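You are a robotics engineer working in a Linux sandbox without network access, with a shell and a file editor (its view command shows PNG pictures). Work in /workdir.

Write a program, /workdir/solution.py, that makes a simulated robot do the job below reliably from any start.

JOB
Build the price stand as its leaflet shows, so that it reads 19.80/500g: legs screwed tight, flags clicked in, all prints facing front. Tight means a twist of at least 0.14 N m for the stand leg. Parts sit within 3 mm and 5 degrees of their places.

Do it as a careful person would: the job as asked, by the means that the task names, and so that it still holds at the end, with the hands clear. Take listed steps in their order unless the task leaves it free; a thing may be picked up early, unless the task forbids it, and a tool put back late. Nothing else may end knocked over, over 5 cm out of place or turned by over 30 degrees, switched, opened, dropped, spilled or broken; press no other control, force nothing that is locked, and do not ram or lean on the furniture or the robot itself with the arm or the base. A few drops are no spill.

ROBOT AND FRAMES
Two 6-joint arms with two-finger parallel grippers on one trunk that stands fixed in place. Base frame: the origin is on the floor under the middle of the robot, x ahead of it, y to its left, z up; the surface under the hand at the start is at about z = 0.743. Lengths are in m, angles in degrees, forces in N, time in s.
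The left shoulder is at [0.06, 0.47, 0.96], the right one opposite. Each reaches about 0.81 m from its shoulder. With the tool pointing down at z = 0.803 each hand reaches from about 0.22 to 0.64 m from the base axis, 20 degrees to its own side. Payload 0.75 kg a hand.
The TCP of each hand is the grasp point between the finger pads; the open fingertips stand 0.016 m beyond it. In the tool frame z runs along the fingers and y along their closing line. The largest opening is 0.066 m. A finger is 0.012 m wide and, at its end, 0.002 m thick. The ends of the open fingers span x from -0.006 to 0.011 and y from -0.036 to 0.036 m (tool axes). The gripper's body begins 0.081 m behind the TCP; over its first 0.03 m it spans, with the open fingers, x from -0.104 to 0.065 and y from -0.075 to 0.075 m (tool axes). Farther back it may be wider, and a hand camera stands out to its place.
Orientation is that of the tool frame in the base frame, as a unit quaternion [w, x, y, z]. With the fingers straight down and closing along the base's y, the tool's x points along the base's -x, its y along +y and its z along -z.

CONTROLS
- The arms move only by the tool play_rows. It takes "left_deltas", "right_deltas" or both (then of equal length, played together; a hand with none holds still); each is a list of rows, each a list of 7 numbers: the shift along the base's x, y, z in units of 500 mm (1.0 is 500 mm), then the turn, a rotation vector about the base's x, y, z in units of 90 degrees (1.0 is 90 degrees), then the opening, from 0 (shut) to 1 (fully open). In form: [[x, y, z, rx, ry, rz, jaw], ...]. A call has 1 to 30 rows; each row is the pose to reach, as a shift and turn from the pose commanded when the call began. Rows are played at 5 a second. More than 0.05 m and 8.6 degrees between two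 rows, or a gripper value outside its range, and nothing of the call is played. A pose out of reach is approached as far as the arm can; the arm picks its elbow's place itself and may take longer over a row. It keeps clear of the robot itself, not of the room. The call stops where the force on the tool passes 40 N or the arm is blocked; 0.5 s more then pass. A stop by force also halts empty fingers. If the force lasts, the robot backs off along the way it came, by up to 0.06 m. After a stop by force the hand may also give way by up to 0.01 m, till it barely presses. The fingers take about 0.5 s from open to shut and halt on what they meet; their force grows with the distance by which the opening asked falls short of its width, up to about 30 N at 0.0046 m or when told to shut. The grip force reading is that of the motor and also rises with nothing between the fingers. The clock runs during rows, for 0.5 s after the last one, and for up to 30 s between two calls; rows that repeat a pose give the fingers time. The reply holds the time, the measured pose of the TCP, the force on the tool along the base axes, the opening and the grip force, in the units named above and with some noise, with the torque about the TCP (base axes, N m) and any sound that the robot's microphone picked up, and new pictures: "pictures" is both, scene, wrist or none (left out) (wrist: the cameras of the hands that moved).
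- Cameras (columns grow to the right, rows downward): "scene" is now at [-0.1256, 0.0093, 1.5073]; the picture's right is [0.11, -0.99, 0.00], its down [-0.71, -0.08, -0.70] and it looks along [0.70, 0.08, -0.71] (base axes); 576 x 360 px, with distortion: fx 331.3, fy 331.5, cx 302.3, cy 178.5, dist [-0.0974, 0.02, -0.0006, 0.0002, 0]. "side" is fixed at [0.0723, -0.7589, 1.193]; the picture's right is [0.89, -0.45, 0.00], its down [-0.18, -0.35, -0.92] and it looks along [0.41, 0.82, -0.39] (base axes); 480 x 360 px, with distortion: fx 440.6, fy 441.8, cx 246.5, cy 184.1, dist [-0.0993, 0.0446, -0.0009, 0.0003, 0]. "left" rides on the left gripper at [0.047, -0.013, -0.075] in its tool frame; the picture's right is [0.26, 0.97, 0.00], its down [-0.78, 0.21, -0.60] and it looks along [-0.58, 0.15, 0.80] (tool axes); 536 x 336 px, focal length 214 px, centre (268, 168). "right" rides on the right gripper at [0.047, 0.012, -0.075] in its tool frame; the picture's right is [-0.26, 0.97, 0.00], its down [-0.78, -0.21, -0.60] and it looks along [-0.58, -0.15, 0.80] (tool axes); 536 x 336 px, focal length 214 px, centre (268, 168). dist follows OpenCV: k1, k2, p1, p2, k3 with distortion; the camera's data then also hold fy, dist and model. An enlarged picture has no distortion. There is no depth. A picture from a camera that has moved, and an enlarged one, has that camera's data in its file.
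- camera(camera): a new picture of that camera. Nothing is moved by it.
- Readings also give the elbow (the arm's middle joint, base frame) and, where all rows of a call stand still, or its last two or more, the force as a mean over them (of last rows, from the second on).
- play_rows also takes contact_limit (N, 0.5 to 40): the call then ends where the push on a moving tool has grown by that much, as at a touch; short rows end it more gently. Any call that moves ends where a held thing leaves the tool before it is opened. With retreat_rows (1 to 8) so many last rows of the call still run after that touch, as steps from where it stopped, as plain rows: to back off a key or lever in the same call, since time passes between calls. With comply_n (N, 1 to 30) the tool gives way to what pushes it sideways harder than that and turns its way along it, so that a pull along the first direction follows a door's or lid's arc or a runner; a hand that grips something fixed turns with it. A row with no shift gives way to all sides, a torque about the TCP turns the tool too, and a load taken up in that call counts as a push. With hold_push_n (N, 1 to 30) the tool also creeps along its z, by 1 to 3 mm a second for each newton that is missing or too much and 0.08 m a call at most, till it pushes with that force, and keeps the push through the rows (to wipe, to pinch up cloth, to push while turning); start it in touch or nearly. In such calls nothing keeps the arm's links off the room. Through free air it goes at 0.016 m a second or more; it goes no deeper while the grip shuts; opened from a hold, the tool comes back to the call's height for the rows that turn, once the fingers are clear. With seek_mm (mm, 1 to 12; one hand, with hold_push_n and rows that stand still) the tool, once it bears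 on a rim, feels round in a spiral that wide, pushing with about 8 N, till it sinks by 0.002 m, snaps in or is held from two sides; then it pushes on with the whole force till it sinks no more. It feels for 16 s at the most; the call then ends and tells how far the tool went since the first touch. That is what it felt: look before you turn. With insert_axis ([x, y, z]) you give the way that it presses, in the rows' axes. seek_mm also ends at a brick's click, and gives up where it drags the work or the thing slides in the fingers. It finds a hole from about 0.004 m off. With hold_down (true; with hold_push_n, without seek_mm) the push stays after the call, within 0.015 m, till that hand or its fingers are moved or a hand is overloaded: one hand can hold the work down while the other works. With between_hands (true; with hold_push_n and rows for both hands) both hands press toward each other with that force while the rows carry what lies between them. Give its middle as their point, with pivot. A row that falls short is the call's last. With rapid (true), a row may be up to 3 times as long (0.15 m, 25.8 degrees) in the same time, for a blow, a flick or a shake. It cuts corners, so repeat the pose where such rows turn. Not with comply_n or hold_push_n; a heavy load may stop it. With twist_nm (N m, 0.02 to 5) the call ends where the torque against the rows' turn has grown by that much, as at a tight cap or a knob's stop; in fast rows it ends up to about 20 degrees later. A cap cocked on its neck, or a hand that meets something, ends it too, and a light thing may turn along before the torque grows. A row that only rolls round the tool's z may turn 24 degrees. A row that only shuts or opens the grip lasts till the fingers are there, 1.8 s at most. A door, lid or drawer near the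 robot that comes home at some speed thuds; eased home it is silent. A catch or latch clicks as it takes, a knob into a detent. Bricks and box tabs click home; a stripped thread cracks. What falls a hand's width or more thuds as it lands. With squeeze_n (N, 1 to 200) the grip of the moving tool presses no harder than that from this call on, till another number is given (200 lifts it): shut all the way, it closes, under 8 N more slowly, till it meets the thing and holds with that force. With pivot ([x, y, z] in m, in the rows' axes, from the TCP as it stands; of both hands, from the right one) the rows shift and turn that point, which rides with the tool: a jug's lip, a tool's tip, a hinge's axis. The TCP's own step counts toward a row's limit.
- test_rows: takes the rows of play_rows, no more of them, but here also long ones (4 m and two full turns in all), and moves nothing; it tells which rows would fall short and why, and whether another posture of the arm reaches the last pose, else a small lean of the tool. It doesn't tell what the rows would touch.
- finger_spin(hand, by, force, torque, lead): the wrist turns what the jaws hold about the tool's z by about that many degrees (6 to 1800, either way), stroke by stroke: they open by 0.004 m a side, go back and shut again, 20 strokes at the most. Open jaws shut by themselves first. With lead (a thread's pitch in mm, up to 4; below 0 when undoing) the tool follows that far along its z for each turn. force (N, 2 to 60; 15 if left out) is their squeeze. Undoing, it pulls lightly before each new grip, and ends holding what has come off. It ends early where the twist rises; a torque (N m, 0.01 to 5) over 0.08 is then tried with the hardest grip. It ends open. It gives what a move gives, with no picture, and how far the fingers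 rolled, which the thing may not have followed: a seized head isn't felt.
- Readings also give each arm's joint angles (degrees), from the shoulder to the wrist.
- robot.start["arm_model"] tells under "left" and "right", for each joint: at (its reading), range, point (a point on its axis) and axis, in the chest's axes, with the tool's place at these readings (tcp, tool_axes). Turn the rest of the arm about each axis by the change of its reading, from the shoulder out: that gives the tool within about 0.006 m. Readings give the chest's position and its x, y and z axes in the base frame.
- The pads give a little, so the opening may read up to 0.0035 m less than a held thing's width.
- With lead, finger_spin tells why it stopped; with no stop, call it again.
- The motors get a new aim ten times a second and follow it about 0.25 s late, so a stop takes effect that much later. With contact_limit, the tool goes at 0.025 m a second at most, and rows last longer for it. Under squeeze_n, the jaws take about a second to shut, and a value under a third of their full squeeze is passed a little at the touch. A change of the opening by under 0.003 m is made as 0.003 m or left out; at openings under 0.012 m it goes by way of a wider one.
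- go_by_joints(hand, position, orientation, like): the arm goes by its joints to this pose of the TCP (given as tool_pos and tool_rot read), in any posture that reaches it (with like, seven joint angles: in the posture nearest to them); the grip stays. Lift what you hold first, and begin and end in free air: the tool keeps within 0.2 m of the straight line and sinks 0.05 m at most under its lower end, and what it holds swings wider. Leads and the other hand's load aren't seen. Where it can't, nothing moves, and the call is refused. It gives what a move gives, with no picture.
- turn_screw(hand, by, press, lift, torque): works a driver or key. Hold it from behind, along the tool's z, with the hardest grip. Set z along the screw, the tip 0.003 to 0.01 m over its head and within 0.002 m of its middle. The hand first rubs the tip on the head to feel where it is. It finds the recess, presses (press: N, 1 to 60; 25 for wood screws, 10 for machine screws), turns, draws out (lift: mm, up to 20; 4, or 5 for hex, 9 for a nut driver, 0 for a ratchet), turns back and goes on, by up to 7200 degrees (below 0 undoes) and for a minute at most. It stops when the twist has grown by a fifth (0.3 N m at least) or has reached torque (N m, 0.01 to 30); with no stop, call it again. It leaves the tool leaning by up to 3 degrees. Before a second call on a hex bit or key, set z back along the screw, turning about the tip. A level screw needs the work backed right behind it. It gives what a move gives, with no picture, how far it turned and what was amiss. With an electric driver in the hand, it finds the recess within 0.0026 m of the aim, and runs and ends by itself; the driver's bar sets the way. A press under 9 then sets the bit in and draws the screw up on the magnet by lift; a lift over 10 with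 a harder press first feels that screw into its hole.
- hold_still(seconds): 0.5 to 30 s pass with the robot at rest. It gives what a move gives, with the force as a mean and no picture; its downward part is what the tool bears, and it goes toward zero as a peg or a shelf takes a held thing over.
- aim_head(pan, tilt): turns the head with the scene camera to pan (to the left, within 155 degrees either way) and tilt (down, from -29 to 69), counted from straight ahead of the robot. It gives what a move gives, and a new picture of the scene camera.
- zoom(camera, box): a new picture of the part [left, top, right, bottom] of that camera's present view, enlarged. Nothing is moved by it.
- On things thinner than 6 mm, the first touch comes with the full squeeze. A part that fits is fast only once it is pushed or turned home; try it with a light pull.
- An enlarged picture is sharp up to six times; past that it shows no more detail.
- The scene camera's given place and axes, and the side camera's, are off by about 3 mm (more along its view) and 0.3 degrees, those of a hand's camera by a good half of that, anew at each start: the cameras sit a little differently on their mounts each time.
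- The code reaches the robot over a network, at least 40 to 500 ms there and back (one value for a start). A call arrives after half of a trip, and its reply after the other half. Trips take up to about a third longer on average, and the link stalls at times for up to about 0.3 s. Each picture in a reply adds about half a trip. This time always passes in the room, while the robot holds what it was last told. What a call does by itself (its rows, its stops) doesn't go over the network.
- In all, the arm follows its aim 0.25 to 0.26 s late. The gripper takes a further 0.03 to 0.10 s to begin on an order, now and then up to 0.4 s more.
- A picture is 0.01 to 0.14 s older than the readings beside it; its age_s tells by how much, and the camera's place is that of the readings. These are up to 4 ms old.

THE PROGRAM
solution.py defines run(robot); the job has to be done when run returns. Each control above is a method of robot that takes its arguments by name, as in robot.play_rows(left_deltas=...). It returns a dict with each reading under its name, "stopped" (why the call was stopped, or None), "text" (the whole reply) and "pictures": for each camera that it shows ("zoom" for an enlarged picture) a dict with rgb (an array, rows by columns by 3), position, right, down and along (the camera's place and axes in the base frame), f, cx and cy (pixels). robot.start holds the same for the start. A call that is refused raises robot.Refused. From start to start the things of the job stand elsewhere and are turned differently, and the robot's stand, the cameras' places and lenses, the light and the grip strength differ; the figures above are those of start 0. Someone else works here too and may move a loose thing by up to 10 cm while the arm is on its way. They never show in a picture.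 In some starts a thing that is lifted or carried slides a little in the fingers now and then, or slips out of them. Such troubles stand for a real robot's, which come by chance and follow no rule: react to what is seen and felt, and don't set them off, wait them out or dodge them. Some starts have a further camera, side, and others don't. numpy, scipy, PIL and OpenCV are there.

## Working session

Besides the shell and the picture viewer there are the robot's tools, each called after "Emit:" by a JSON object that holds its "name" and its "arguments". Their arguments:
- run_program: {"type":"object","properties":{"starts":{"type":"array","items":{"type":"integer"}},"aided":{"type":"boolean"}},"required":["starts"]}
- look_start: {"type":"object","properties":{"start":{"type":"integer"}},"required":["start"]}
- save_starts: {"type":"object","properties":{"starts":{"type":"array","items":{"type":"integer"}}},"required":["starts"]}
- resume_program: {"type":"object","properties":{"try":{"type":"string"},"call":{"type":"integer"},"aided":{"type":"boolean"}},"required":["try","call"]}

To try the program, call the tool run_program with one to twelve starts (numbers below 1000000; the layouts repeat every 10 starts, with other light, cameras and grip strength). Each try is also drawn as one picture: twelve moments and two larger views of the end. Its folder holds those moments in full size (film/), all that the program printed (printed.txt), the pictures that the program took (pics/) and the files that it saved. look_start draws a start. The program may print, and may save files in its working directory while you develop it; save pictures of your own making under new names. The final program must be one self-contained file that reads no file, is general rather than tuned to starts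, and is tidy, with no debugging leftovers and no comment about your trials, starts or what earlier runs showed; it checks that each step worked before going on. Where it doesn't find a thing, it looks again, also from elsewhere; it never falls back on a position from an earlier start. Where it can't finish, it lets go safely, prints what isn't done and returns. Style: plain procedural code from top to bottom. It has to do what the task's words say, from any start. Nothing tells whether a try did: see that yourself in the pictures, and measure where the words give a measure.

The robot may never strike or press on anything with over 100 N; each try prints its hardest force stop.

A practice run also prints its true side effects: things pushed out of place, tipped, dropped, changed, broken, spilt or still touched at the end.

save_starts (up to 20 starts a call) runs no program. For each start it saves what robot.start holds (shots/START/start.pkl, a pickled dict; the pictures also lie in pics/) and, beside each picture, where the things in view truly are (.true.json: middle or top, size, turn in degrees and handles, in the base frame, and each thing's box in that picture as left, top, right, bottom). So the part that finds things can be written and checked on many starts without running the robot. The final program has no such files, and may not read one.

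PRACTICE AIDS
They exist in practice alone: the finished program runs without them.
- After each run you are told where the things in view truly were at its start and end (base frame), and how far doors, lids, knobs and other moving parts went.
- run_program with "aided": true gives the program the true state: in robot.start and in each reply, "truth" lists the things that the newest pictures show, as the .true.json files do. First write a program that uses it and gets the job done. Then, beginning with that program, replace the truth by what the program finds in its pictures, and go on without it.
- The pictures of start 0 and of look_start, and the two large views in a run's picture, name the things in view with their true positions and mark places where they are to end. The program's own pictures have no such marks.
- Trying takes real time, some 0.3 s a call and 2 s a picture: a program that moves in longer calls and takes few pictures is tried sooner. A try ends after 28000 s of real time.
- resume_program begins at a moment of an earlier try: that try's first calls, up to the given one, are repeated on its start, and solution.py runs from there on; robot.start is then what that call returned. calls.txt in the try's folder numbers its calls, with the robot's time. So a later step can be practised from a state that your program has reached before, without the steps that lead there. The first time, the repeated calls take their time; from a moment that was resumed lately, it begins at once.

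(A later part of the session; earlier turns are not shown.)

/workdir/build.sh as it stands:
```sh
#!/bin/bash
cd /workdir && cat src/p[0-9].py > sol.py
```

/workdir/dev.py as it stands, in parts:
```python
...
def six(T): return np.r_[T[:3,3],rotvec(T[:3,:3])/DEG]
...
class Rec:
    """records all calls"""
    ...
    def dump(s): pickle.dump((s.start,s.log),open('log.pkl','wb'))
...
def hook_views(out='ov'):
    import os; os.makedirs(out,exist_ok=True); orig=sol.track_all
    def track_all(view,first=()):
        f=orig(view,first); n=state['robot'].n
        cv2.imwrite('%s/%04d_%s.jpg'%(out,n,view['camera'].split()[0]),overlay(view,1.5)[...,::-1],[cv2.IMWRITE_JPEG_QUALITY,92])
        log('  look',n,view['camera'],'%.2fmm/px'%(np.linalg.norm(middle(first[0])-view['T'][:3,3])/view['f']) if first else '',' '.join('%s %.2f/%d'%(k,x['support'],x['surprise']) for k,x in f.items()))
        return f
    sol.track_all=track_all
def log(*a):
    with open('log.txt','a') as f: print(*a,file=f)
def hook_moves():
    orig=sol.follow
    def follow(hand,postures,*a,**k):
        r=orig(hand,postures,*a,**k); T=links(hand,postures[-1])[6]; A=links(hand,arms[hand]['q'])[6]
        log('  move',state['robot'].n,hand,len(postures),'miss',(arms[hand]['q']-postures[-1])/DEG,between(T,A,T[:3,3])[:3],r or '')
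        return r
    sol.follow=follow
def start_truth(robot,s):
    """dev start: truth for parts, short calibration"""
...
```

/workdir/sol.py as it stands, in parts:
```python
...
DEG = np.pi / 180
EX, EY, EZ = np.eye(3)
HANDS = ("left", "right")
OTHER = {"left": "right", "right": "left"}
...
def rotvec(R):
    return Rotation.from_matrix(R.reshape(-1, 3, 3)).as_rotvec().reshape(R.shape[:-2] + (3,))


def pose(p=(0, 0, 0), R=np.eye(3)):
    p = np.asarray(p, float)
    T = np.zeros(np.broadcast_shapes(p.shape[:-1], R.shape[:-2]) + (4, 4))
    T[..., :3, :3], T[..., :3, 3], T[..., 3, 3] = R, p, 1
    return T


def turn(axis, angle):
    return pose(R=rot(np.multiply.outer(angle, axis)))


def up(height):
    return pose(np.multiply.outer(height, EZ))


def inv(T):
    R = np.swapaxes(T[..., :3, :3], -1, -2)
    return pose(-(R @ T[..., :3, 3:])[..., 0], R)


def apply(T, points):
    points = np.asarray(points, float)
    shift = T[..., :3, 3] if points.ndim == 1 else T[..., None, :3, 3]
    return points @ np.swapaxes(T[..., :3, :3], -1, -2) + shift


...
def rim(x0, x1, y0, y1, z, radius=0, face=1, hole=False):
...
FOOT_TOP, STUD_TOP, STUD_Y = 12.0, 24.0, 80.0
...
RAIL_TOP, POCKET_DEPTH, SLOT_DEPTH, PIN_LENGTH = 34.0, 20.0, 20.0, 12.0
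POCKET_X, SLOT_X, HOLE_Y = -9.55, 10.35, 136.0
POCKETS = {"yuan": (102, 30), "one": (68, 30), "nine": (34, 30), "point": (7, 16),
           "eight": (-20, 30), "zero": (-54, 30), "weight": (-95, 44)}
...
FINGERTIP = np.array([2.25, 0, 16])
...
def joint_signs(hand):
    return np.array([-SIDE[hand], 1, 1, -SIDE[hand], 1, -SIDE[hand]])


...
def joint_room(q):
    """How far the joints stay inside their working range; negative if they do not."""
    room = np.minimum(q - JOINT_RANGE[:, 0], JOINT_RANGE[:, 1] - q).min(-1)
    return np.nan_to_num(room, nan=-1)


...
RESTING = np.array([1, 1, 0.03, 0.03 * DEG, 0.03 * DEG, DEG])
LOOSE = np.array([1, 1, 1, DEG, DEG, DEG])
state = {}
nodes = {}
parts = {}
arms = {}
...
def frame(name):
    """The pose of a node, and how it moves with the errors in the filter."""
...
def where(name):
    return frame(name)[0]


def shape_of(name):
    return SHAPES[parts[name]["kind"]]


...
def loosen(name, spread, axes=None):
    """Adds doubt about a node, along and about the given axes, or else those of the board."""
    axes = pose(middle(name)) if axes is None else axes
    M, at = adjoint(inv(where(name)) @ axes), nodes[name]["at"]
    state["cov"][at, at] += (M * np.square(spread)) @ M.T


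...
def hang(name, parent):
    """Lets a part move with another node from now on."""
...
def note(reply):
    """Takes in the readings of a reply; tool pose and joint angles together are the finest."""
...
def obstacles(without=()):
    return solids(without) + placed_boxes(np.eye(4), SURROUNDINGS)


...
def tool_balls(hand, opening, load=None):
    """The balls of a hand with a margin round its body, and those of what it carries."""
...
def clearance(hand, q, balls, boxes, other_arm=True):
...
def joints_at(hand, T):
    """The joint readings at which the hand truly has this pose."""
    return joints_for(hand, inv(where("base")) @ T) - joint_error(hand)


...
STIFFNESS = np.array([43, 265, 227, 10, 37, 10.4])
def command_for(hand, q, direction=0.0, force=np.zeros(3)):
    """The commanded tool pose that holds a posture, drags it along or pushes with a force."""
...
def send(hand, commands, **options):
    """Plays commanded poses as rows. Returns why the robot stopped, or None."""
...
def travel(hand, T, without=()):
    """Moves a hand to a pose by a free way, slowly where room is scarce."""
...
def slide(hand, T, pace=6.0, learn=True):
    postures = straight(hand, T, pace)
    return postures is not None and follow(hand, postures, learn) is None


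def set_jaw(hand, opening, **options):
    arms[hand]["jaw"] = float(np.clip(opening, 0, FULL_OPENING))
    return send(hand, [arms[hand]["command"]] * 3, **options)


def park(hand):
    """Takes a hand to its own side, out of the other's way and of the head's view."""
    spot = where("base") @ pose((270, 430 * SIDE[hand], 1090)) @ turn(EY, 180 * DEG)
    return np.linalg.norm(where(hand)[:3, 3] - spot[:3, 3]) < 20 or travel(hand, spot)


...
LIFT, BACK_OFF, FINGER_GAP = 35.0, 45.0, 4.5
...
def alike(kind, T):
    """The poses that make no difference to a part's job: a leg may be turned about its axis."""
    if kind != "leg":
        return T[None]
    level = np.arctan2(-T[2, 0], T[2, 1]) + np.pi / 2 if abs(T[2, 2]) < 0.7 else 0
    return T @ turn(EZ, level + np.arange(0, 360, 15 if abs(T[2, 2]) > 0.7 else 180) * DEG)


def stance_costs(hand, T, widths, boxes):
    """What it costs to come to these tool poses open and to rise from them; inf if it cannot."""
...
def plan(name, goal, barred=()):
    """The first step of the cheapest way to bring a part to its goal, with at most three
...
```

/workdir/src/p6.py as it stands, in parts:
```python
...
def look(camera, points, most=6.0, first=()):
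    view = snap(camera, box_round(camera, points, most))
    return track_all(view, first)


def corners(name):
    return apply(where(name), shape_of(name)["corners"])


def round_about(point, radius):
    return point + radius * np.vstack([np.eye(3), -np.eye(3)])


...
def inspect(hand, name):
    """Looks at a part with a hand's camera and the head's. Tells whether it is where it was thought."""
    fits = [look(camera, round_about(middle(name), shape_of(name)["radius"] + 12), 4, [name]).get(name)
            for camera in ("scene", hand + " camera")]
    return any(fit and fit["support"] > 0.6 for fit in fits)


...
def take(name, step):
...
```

View /workdir/runs/009_start3/film.png

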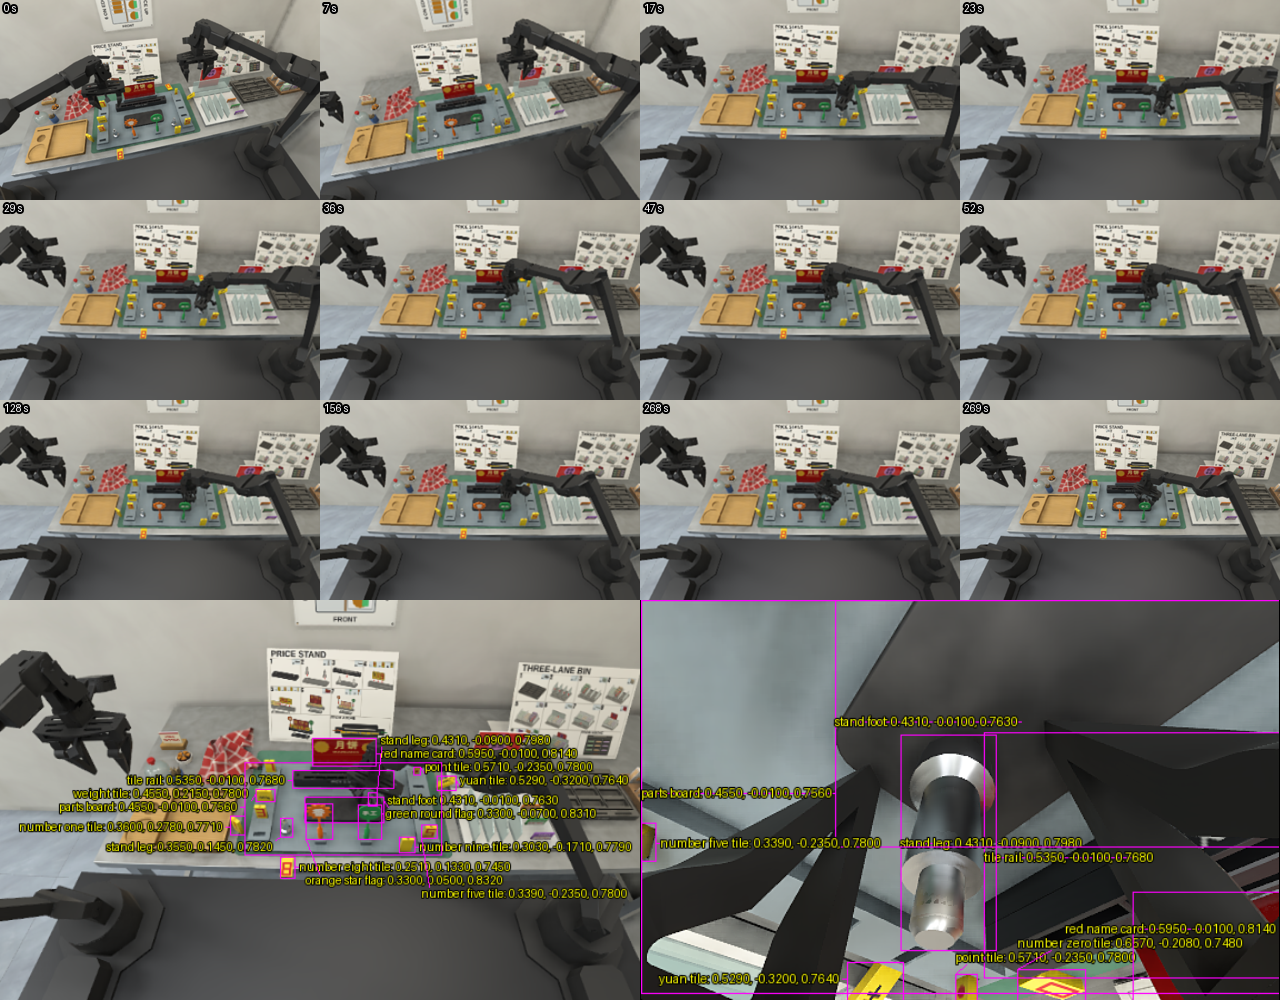

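```bash
cd /workdir
cat >> src/p6.py <<'E'


# ---------------------------------------------------------------------------- putting

def best_alike(name, goal):
    """Of the poses that are as good as the goal, the one that suits the holding hand best."""
    hand, options = nodes[name]["parent"], alike(parts[name]["kind"], goal)
    widths = np.full(len(options), round(arms[hand]["opening"] + 1.5))
    costs = stance_costs(hand, options @ inv(nodes[name]["T"]), widths, obstacles([name]))
    return options[costs.argmin()]


def put(name, parent, place, depth):
    """Lowers the held part into its place, which lies so deep under a rim."""
    hand, shape = nodes[name]["parent"], shape_of(name)
    place = inv(where(parent)) @ best_alike(name, where(parent) @ place)
    end = shape["corners"][::2].copy()

    def tool(height):
        return where(parent) @ up(height) @ place @ inv(nodes[name]["T"])

    def offset():
        return apply(inv(where(parent)) @ where(name), end) - apply(place, end)

    def watch():
        spot = apply(where(parent) @ up(depth) @ place, end)
        points = np.vstack([round_about(spot.mean(0), 35), spot, corners(name)])
        return [look(camera, points, 5, [name]).get(name) for camera in ("scene", hand + " camera")]

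    if not travel(hand, tool(depth + 20)):
        return False
    watch()
    for attempt in range(8):
        slide(hand, tool(depth + 3))
        watch()
        before = offset().mean(0)
        slide(hand, tool(max(depth - 7, -3)), 2.5, learn=False)
        print(name, "hover", before, "then", offset().mean(0), "depth", depth)
        if offset()[:, 2].mean() < max(depth - 3.5, 1.5):
            break
    else:
        return False
    if depth > 4:
        slide(hand, tool(-4), 3, learn=False)
        print(name, "bottom", offset().mean(0))
    watch()
    print(name, "seen", offset().mean(0), six_(inv(place) @ inv(where(parent)) @ where(name)))
    return True


def six_(T):
    return np.r_[T[:3, 3], rotvec(T[:3, :3]) / DEG]


def let_go(name, parent):
    hand, arm = nodes[name]["parent"], arms[nodes[name]["parent"]]
    send(hand, [command_for(hand, arm["q"])])
    hang(name, parent)
    loosen(name, LOOSE * (0.7, 0.7, 1.5, 1.5, 1.5, 1.5))
    arm["held"] = None
    set_jaw(hand, arm["opening"] + 1.5 + 2 * FINGER_GAP)
    slide(hand, where(hand) @ up(-BACK_OFF), 8)
    return inspect(hand, name)


# ---------------------------------------------------------------------------- screwing

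def stroke_options(name):
    """The longest clockwise stroke about a leg: its hand and tool poses in the leg's frame."""
    boxes, best = obstacles([name]), (0, None, None)
    yaws = turn(EZ, -np.arange(0, 720, 7.5) * DEG)
    axis = pose(where(name)[:3, 3])
    for hand in HANDS:
        balls = tool_balls(hand, 18 + 2 * FINGER_GAP)
        for tilt in (0, -7, 7, -14, 14, -22, 22, -30, 30):
            tools = yaws @ up(38) @ turn(EY, (180 + tilt) * DEG) @ pose(-FINGERTIP + 5 * EZ)
            q = joints_at(hand, axis @ tools)
            fine = joint_room(q) > 2 * DEG
            if fine.any():
                fine[fine] = clearance(hand, q[fine], balls, boxes, False) > 4
            first = 0
            for k in range(1, len(q)):
                if not (fine[k] and fine[k - 1] and np.abs(q[k] - q[k - 1]).max() < 15 * DEG):
                    first = k
                worth = min(k - first, 32) / (1 + abs(tilt) / 12)
                if worth > best[0]:
                    best = (worth, hand, tools[first:k + 1])
    return best[1:]
E
cat > solution.py <<'E'
import sys; sys.path.insert(0,'/workdir')
from dev import *
def run(robot):
    rec=start_truth(robot,3)
    try:
        name='leg R'; place=pose((0,-80,12+5.5)); p=plan(name,where('foot')@place); h=p['hand']
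        take(name,p); put(name,'foot',place,6.5); let_go(name,'foot')
        h,tools=stroke_options(name); print(h,len(tools),np.arccos(-tools[0,2,2])/DEG)
        def axis(): return pose(apply(where('foot'),(0,-80,12+3)))
        arms[h]['jaw']=27; travel(h,axis()@tools[0]@up(-35)); inspect(h,name); slide(h,axis()@tools[0])
        done=False
        for stroke in range(7):
            set_jaw(h,0); q=joints_at(h,axis()@tools@inv(nodes[h]['T'])); o=[]
            for k in range(1,len(q),4):
                ds=np.clip(np.diff(q[k-1:k+4],axis=0)/(0.05*DEG),-1,1)
                send(h,[command_for(h,a,d,-4*EZ) for a,d in zip(q[k:k+4],ds)])
                r=rec.log[-1][2]; e=(q[k:k+4][-1]-arms[h]['q'])[5]/DEG; o.append('%.2f/%.2f'%(r[h+'_moment'][2],e))
                if 'sound' in r['text'] or 'crack' in r['text']: print(r['text'][-200:])
            print(stroke,' '.join(o))
            set_jaw(h,27); loosen(name,LOOSE*(.1,.1,1.5,.3,.3,.1)); loosen('foot',RESTING*2)
            follow(h,q[::-1][1:]); inspect(h,name); print('  leg',six(nodes[name]['T'])[:3],'foot',six(where('foot')))
            slide(h,axis()@tools[0])
    finally: rec.dump()
E
./build.sh
```

```text
(no output)
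```

Emit:
{"name": "run_program", "arguments": {"starts": [3]}}

```text
start 3: the program ran to its end; ended at 256 s after 151 calls; force stops 0; side effects: none; picture: runs/010_start3/film.png
truly, at the start (base frame, m): tile rail middle [0.535, -0.01, 0.768], turned -90.0 degrees; yuan tile middle [0.529, -0.32, 0.764], turned 161.0 degrees; number one tile middle [0.36, 0.278, 0.771], turned -127.0 degrees; number nine tile middle [0.303, -0.171, 0.779], turned 91.0 degrees; point tile middle [0.571, -0.235, 0.78], turned -90.0 degrees; number eight tile middle [0.251, 0.133, 0.745], turned 91.0 degrees; number zero tile middle [0.657, -0.208, 0.748], turned -79.0 degrees; weight tile middle [0.455, 0.215, 0.78], turned -90.0 degrees; red name card middle [0.595, -0.01, 0.814], turned -90.0 degrees; stand leg middle [0.355, 0.145, 0.782], turned -90.0 degrees; stand leg middle [0.355, -0.165, 0.782], turned -90.0 degrees; orange star flag middle [0.33, 0.05, 0.832], turned -90.0 degrees; green round flag middle [0.33, -0.07, 0.831], turned -90.0 degrees; number three tile middle [0.397, 0.215, 0.78], turned -90.0 degrees; stand foot middle [0.43, -0.01, 0.763], turned -90.0 degrees; number five tile middle [0.339, -0.235, 0.78], turned -90.0 degrees
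truly, at the end (base frame, m): tile rail middle [0.535, -0.01, 0.768], turned -90.0 degrees; yuan tile middle [0.529, -0.32, 0.764], turned 161.0 degrees; number one tile middle [0.36, 0.278, 0.771], turned -127.0 degrees; number nine tile middle [0.303, -0.171, 0.779], turned 91.0 degrees; point tile middle [0.571, -0.235, 0.78], turned -90.0 degrees; number eight tile middle [0.251, 0.133, 0.745], turned 91.0 degrees; number zero tile middle [0.657, -0.208, 0.748], turned -79.0 degrees; weight tile middle [0.455, 0.215, 0.78], turned -90.0 degrees; red name card middle [0.595, -0.01, 0.814], turned -90.0 degrees; stand leg middle [0.355, 0.145, 0.782], turned -90.0 degrees; stand leg middle [0.431, -0.089, 0.795], turned 135.0 degrees; orange star flag middle [0.33, 0.05, 0.832], turned -90.0 degrees; green round flag middle [0.33, -0.07, 0.831], turned -90.0 degrees; stand foot middle [0.43, -0.009, 0.763], turned -90.0 degrees; parts board middle [0.455, -0.01, 0.756], turned -90.0 degrees; number five tile middle [0.339, -0.235, 0.78], turned -90.0 degrees
leg R width 16.6
leg R hover [ 0.65 -0.08  9.17] then [-0.39 -0.07 -0.52] depth 6.5
leg R bottom [ 0.14  0.35 -0.61]
leg R seen [ 0.05  0.31 -0.08] [-0.29 -0.11 -0.08  0.28  0.07  0.13]
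right 33 0.0
0 0.05/0.37 0.01/0.48 0.03/0.40 0.04/0.07 0.03/0.13 0.09/0.41 0.12/0.39 0.05/0.77
  leg [ -0.12 -80.27  17.  ] foot [-24.89   0.12   0.29  -0.08   0.19  -0.11]
1 0.03/0.38 0.09/0.54 -0.01/0.19 0.03/0.19 0.04/0.60 0.03/0.66 0.05/0.29 -0.01/0.13
  leg [ -0.16 -80.15  16.01] foot [-24.89   0.12   0.3   -0.11   0.17  -0.15]
2 0.01/0.36 0.10/0.45 0.03/0.59 0.09/0.40 0.08/0.50 0.03/0.77 0.06/0.58 -0.01/0.37
  leg [ -0.16 -80.1   15.23] foot [-24.9    0.1    0.31  -0.12   0.16  -0.15]
3 0.01/0.29 0.04/0.40 0.03/0.46 0.03/0.22 0.10/0.25 0.02/0.48 0.04/0.36 -0.02/0.22
  leg [ -0.16 -80.05  14.43] foot [-24.87   0.16   0.33  -0.14   0.15  -0.18]
4 0.07/0.39 0.09/0.27 0.00/0.54 0.03/0.21 0.04/0.45 0.02/0.37 0.00/0.16 0.04/0.56
  leg [ -0.16 -80.03  13.61] foot [-24.59   0.36   0.33  -0.14   0.14  -0.04]
5 0.10/0.56 0.06/0.36 0.04/0.33 0.04/0.23 0.04/0.15 0.04/0.46 -0.01/0.21 0.12/1.12
  leg [ -0.16 -80.02  12.74] foot [-24.41   0.53   0.34  -0.15   0.13   0.  ]
6 0.35/2.32 0.32/2.01 0.41/2.85 0.35/2.49 0.37/2.41 0.34/2.28 0.34/2.49 0.36/2.33
  leg [ -0.14 -80.05  12.67] foot [-24.37   0.59   0.36  -0.16   0.13  -0.05]
```

```bash
cd /workdir
cat >> src/p6.py <<'E'


def stroke(hand, postures, push=0.0):
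    steps = np.diff(postures, axis=0)
    commands = [command_for(hand, q, np.clip(d / (0.05 * DEG), -1, 1), -push * EZ)
                for q, d in zip(postures[1:], steps)]
    return send(hand, commands + commands[-1:])


def twist_on(hand, q):
    """The twist about the upright that a hand keeps up at the end of a stroke, less its friction."""
    replies = [note(state["robot"].hold_still(seconds=0.5)) for _ in range(3)]
    axis = (inv(where("base")) @ where(hand))[:3, 2]
    felt = np.mean([np.dot(reply[hand + "_moment"], axis) for reply in replies])
    lag = (q - arms[hand]["q"])[5] * joint_signs(hand)[5] * STIFFNESS[5]
    return min(felt - 0.04, lag - 0.06)


def screw(name, stud):
    """Turns a leg down its stud till the fingers slip at a twist well over the one asked for."""
    hand, tools = stroke_options(name)
    park(OTHER[hand])
    squeeze, turned = 20, 0

    def axis():
        return pose(apply(where("foot"), (0, stud, FOOT_TOP + 3)))

    arms[hand]["jaw"] = 18 + 2 * FINGER_GAP
    if not travel(hand, axis() @ tools[0] @ up(-BACK_OFF)) or not inspect(hand, name):
        return False
    tight = False
    while not tight and turned < 2600:
        slide(hand, axis() @ tools[0])
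        postures = joints_at(hand, axis() @ tools @ inv(nodes[hand]["T"]))
        set_jaw(hand, 0, squeeze_n=squeeze)
        stroke(hand, postures, 4)
        turned += 7.5 * (len(tools) - 1)
        if abs(postures[-1, 5] - arms[hand]["q"][5]) > 0.8 * DEG:
            torque = twist_on(hand, postures[-1])
            print(name, "twist", turned, squeeze, torque)
            tight = torque > 0.19
            squeeze += 5 * (nodes[name]["T"][2, 3] < FOOT_TOP + 1.5)
        set_jaw(hand, 18 + 2 * FINGER_GAP, squeeze_n=200)
        loosen(name, LOOSE * (0.1, 0.1, 1.2, 0.3, 0.3, 0))
        loosen("foot", RESTING * 1.5)
        if not tight:
            follow(hand, postures[-2::-1])
        inspect(hand, name)
    slide(hand, where(hand) @ up(-BACK_OFF), 8)
    return tight


def bring(name, parent, place, depth):
    for _ in range(6):
        step = plan(name, where(parent) @ place)
        if step is None or not take(name, step):
            return False
        if step["final"]:
            return put(name, parent, place, depth) and let_go(name, parent)
        put(name, "board", step["target"], 0)
        let_go(name, "board")
    return False
E
cat >> dev.py <<'E'
def checkpoint(tag):
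    st={k:v for k,v in state.items() if k!='robot'}; n=state['robot'].n
    pickle.dump((st,nodes,parts,arms,n),open('ck_%s.pkl'%tag.replace(' ',''),'wb')); log('CHECKPOINT',tag,n)
def restore(robot,f):
    st,no,pa,ar,n=pickle.load(open('/workdir/runs/'+f,'rb')); rec=Rec(robot); rec.n=n
    for a,b in ((state,st),(nodes,no),(parts,pa),(arms,ar)): a.clear(); a.update(b)
    state['robot']=rec; hook_views(); hook_moves(); return rec
E
cat > solution.py <<'E'
import sys; sys.path.insert(0,'/workdir')
from dev import *
def run(robot):
    rec=start_truth(robot,3)
    try:
        for name,y in (('leg R',-80),('leg L',80)):
            print(bring(name,'foot',pose((0,y,17.5)),6.5), screw(name,y), six(nodes[name]['T'])); checkpoint(name)
        print(bring('rail','foot',pose((0,0,62)),13),six(nodes['rail']['T'])); checkpoint('rail')
        for name in ('one','point','nine'):
            print(bring(name,'rail',pose((POCKET_X,POCKETS[name][0],RAIL_TOP-24+28)),24),six(nodes[name]['T'])); checkpoint(name)
    finally: rec.dump()
E
./build.sh
```

```text
(no output)
```

Emit:
{"name": "run_program", "arguments": {"starts": [3]}}

```text
start 3: the program ran to its end; ended at 572 s after 308 calls; force stops 0; side effects: price one is still touched; picture: runs/011_start3/film.png
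truly, at the start (base frame, m): tile rail middle [0.535, -0.01, 0.768], turned -90.0 degrees; yuan tile middle [0.529, -0.32, 0.764], turned 161.0 degrees; number one tile middle [0.36, 0.278, 0.771], turned -127.0 degrees; number nine tile middle [0.303, -0.171, 0.779], turned 91.0 degrees; point tile middle [0.571, -0.235, 0.78], turned -90.0 degrees; number eight tile middle [0.251, 0.133, 0.745], turned 91.0 degrees; number zero tile middle [0.657, -0.208, 0.748], turned -79.0 degrees; weight tile middle [0.455, 0.215, 0.78], turned -90.0 degrees; red name card middle [0.595, -0.01, 0.814], turned -90.0 degrees; stand leg middle [0.355, 0.145, 0.782], turned -90.0 degrees; stand leg middle [0.355, -0.165, 0.782], turned -90.0 degrees; orange star flag middle [0.33, 0.05, 0.832], turned -90.0 degrees; green round flag middle [0.33, -0.07, 0.831], turned -90.0 degrees; number three tile middle [0.397, 0.215, 0.78], turned -90.0 degrees; stand foot middle [0.43, -0.01, 0.763], turned -90.0 degrees; number five tile middle [0.339, -0.235, 0.78], turned -90.0 degrees
truly, at the end (base frame, m): tile rail middle [0.47, -0.014, 0.816], turned -98.0 degrees; yuan tile middle [0.529, -0.32, 0.764], turned 161.0 degrees; number one tile middle [0.361, 0.279, 0.808], turned -127.0 degrees; number nine tile middle [0.321, -0.007, 0.779], turned 0.0 degrees; point tile middle [0.463, 0.0, 0.845], turned -97.0 degrees; number eight tile middle [0.251, 0.133, 0.745], turned 91.0 degrees; number zero tile middle [0.657, -0.208, 0.748], turned -79.0 degrees; weight tile middle [0.455, 0.215, 0.78], turned -90.0 degrees; red name card middle [0.595, -0.01, 0.814], turned -90.0 degrees; stand leg middle [0.453, 0.152, 0.762], turned 82.0 degrees; stand leg middle [0.459, -0.094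, 0.795], turned 157.0 degrees; orange star flag middle [0.33, 0.05, 0.832], turned -90.0 degrees; green round flag middle [0.33, -0.07, 0.831], turned -90.0 degrees; number three tile middle [0.397, 0.215, 0.78], turned -90.0 degrees; bamboo tasting tray middle [0.395, 0.455, 0.75], turned -90.0 degrees; number seven tile middle [0.571, 0.215, 0.78], turned -90.0 degrees
leg R width 16.6
leg R hover [0.3  0.05 8.46] then [0.04 0.49 0.42] depth 6.5
leg R bottom [0.24 0.67 0.42]
leg R seen [-0.11  0.26  0.08] [-0.23 -0.18  0.08  0.36  0.21  0.16]
leg R twist 1440.0 20 -0.15957650372220372
leg R twist 1920.0 20 -0.16615540083660135
True False [  -0.15  -79.9    12.61    0.57   -0.1  -105.1 ]
leg L width 16.6
leg L hover [1.42 0.42 8.99] then [ 1.83 -1.03  7.38] depth 6.5
leg L hover [0.02 1.11 8.87] then [ 2.16 -2.4   7.57] depth 6.5
leg L hover [-0.62  1.11  7.94] then [ 1.17 -0.97  7.4 ] depth 6.5
leg L hover [-0.15 -0.25  7.53] then [ 1.88 -2.62  7.35] depth 6.5
leg L hover [-0.7   0.61  9.55] then [ 3.4  -2.12  8.24] depth 6.5
leg L hover [-1.65  0.97 10.17] then [ 6.29 -1.45  7.79] depth 6.5
leg L hover [-2.24 -1.35  9.06] then [ 5.8  -1.83  6.29] depth 6.5
leg L hover [-4.05 -2.16 10.45] then [ 0.76 -3.25  7.44] depth 6.5
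False False [  16.86    0.07   40.63 -162.95  -45.23   38.27]
rail width 41.8
rail hover [ 2.64 -0.86 13.54] then [ 1.15  1.1  11.1 ] depth 13
rail hover [-0.45 -0.43 15.32] then [1.14 0.11 9.13] depth 13
rail bottom [ 0.8   0.47 -2.25]
rail seen [-0.08  0.29 -2.1 ] [-0.08  0.29 -2.1  -1.64  1.51 -1.54]
True [ 0.77 -0.96 56.67 -5.72  1.37 -1.22]
one width 8.9
False [  2.08   0.07  30.11 125.96 126.59  -0.49]
point width 8.9
point hover [ 1.3   0.55 29.71] then [ 1.17  0.21 20.39] depth 24
point bottom [4.29 1.05 8.19]
point seen [0.73 1.48 8.64] [ 0.25  0.93  8.63  1.12 -1.    2.23]
True [-2.68  9.68 47.05 -1.41 -0.15 -2.74]
nine width 8.9
nine hover [0.36 0.85 4.63] then [1.09 2.11 0.47] depth 0
nine seen [1.38 2.17 0.19] [ 2.02 -1.27  0.19 -0.22 -0.3   0.15]
False [-133.09    2.27   27.59   -0.92   -0.49   90.44]
```

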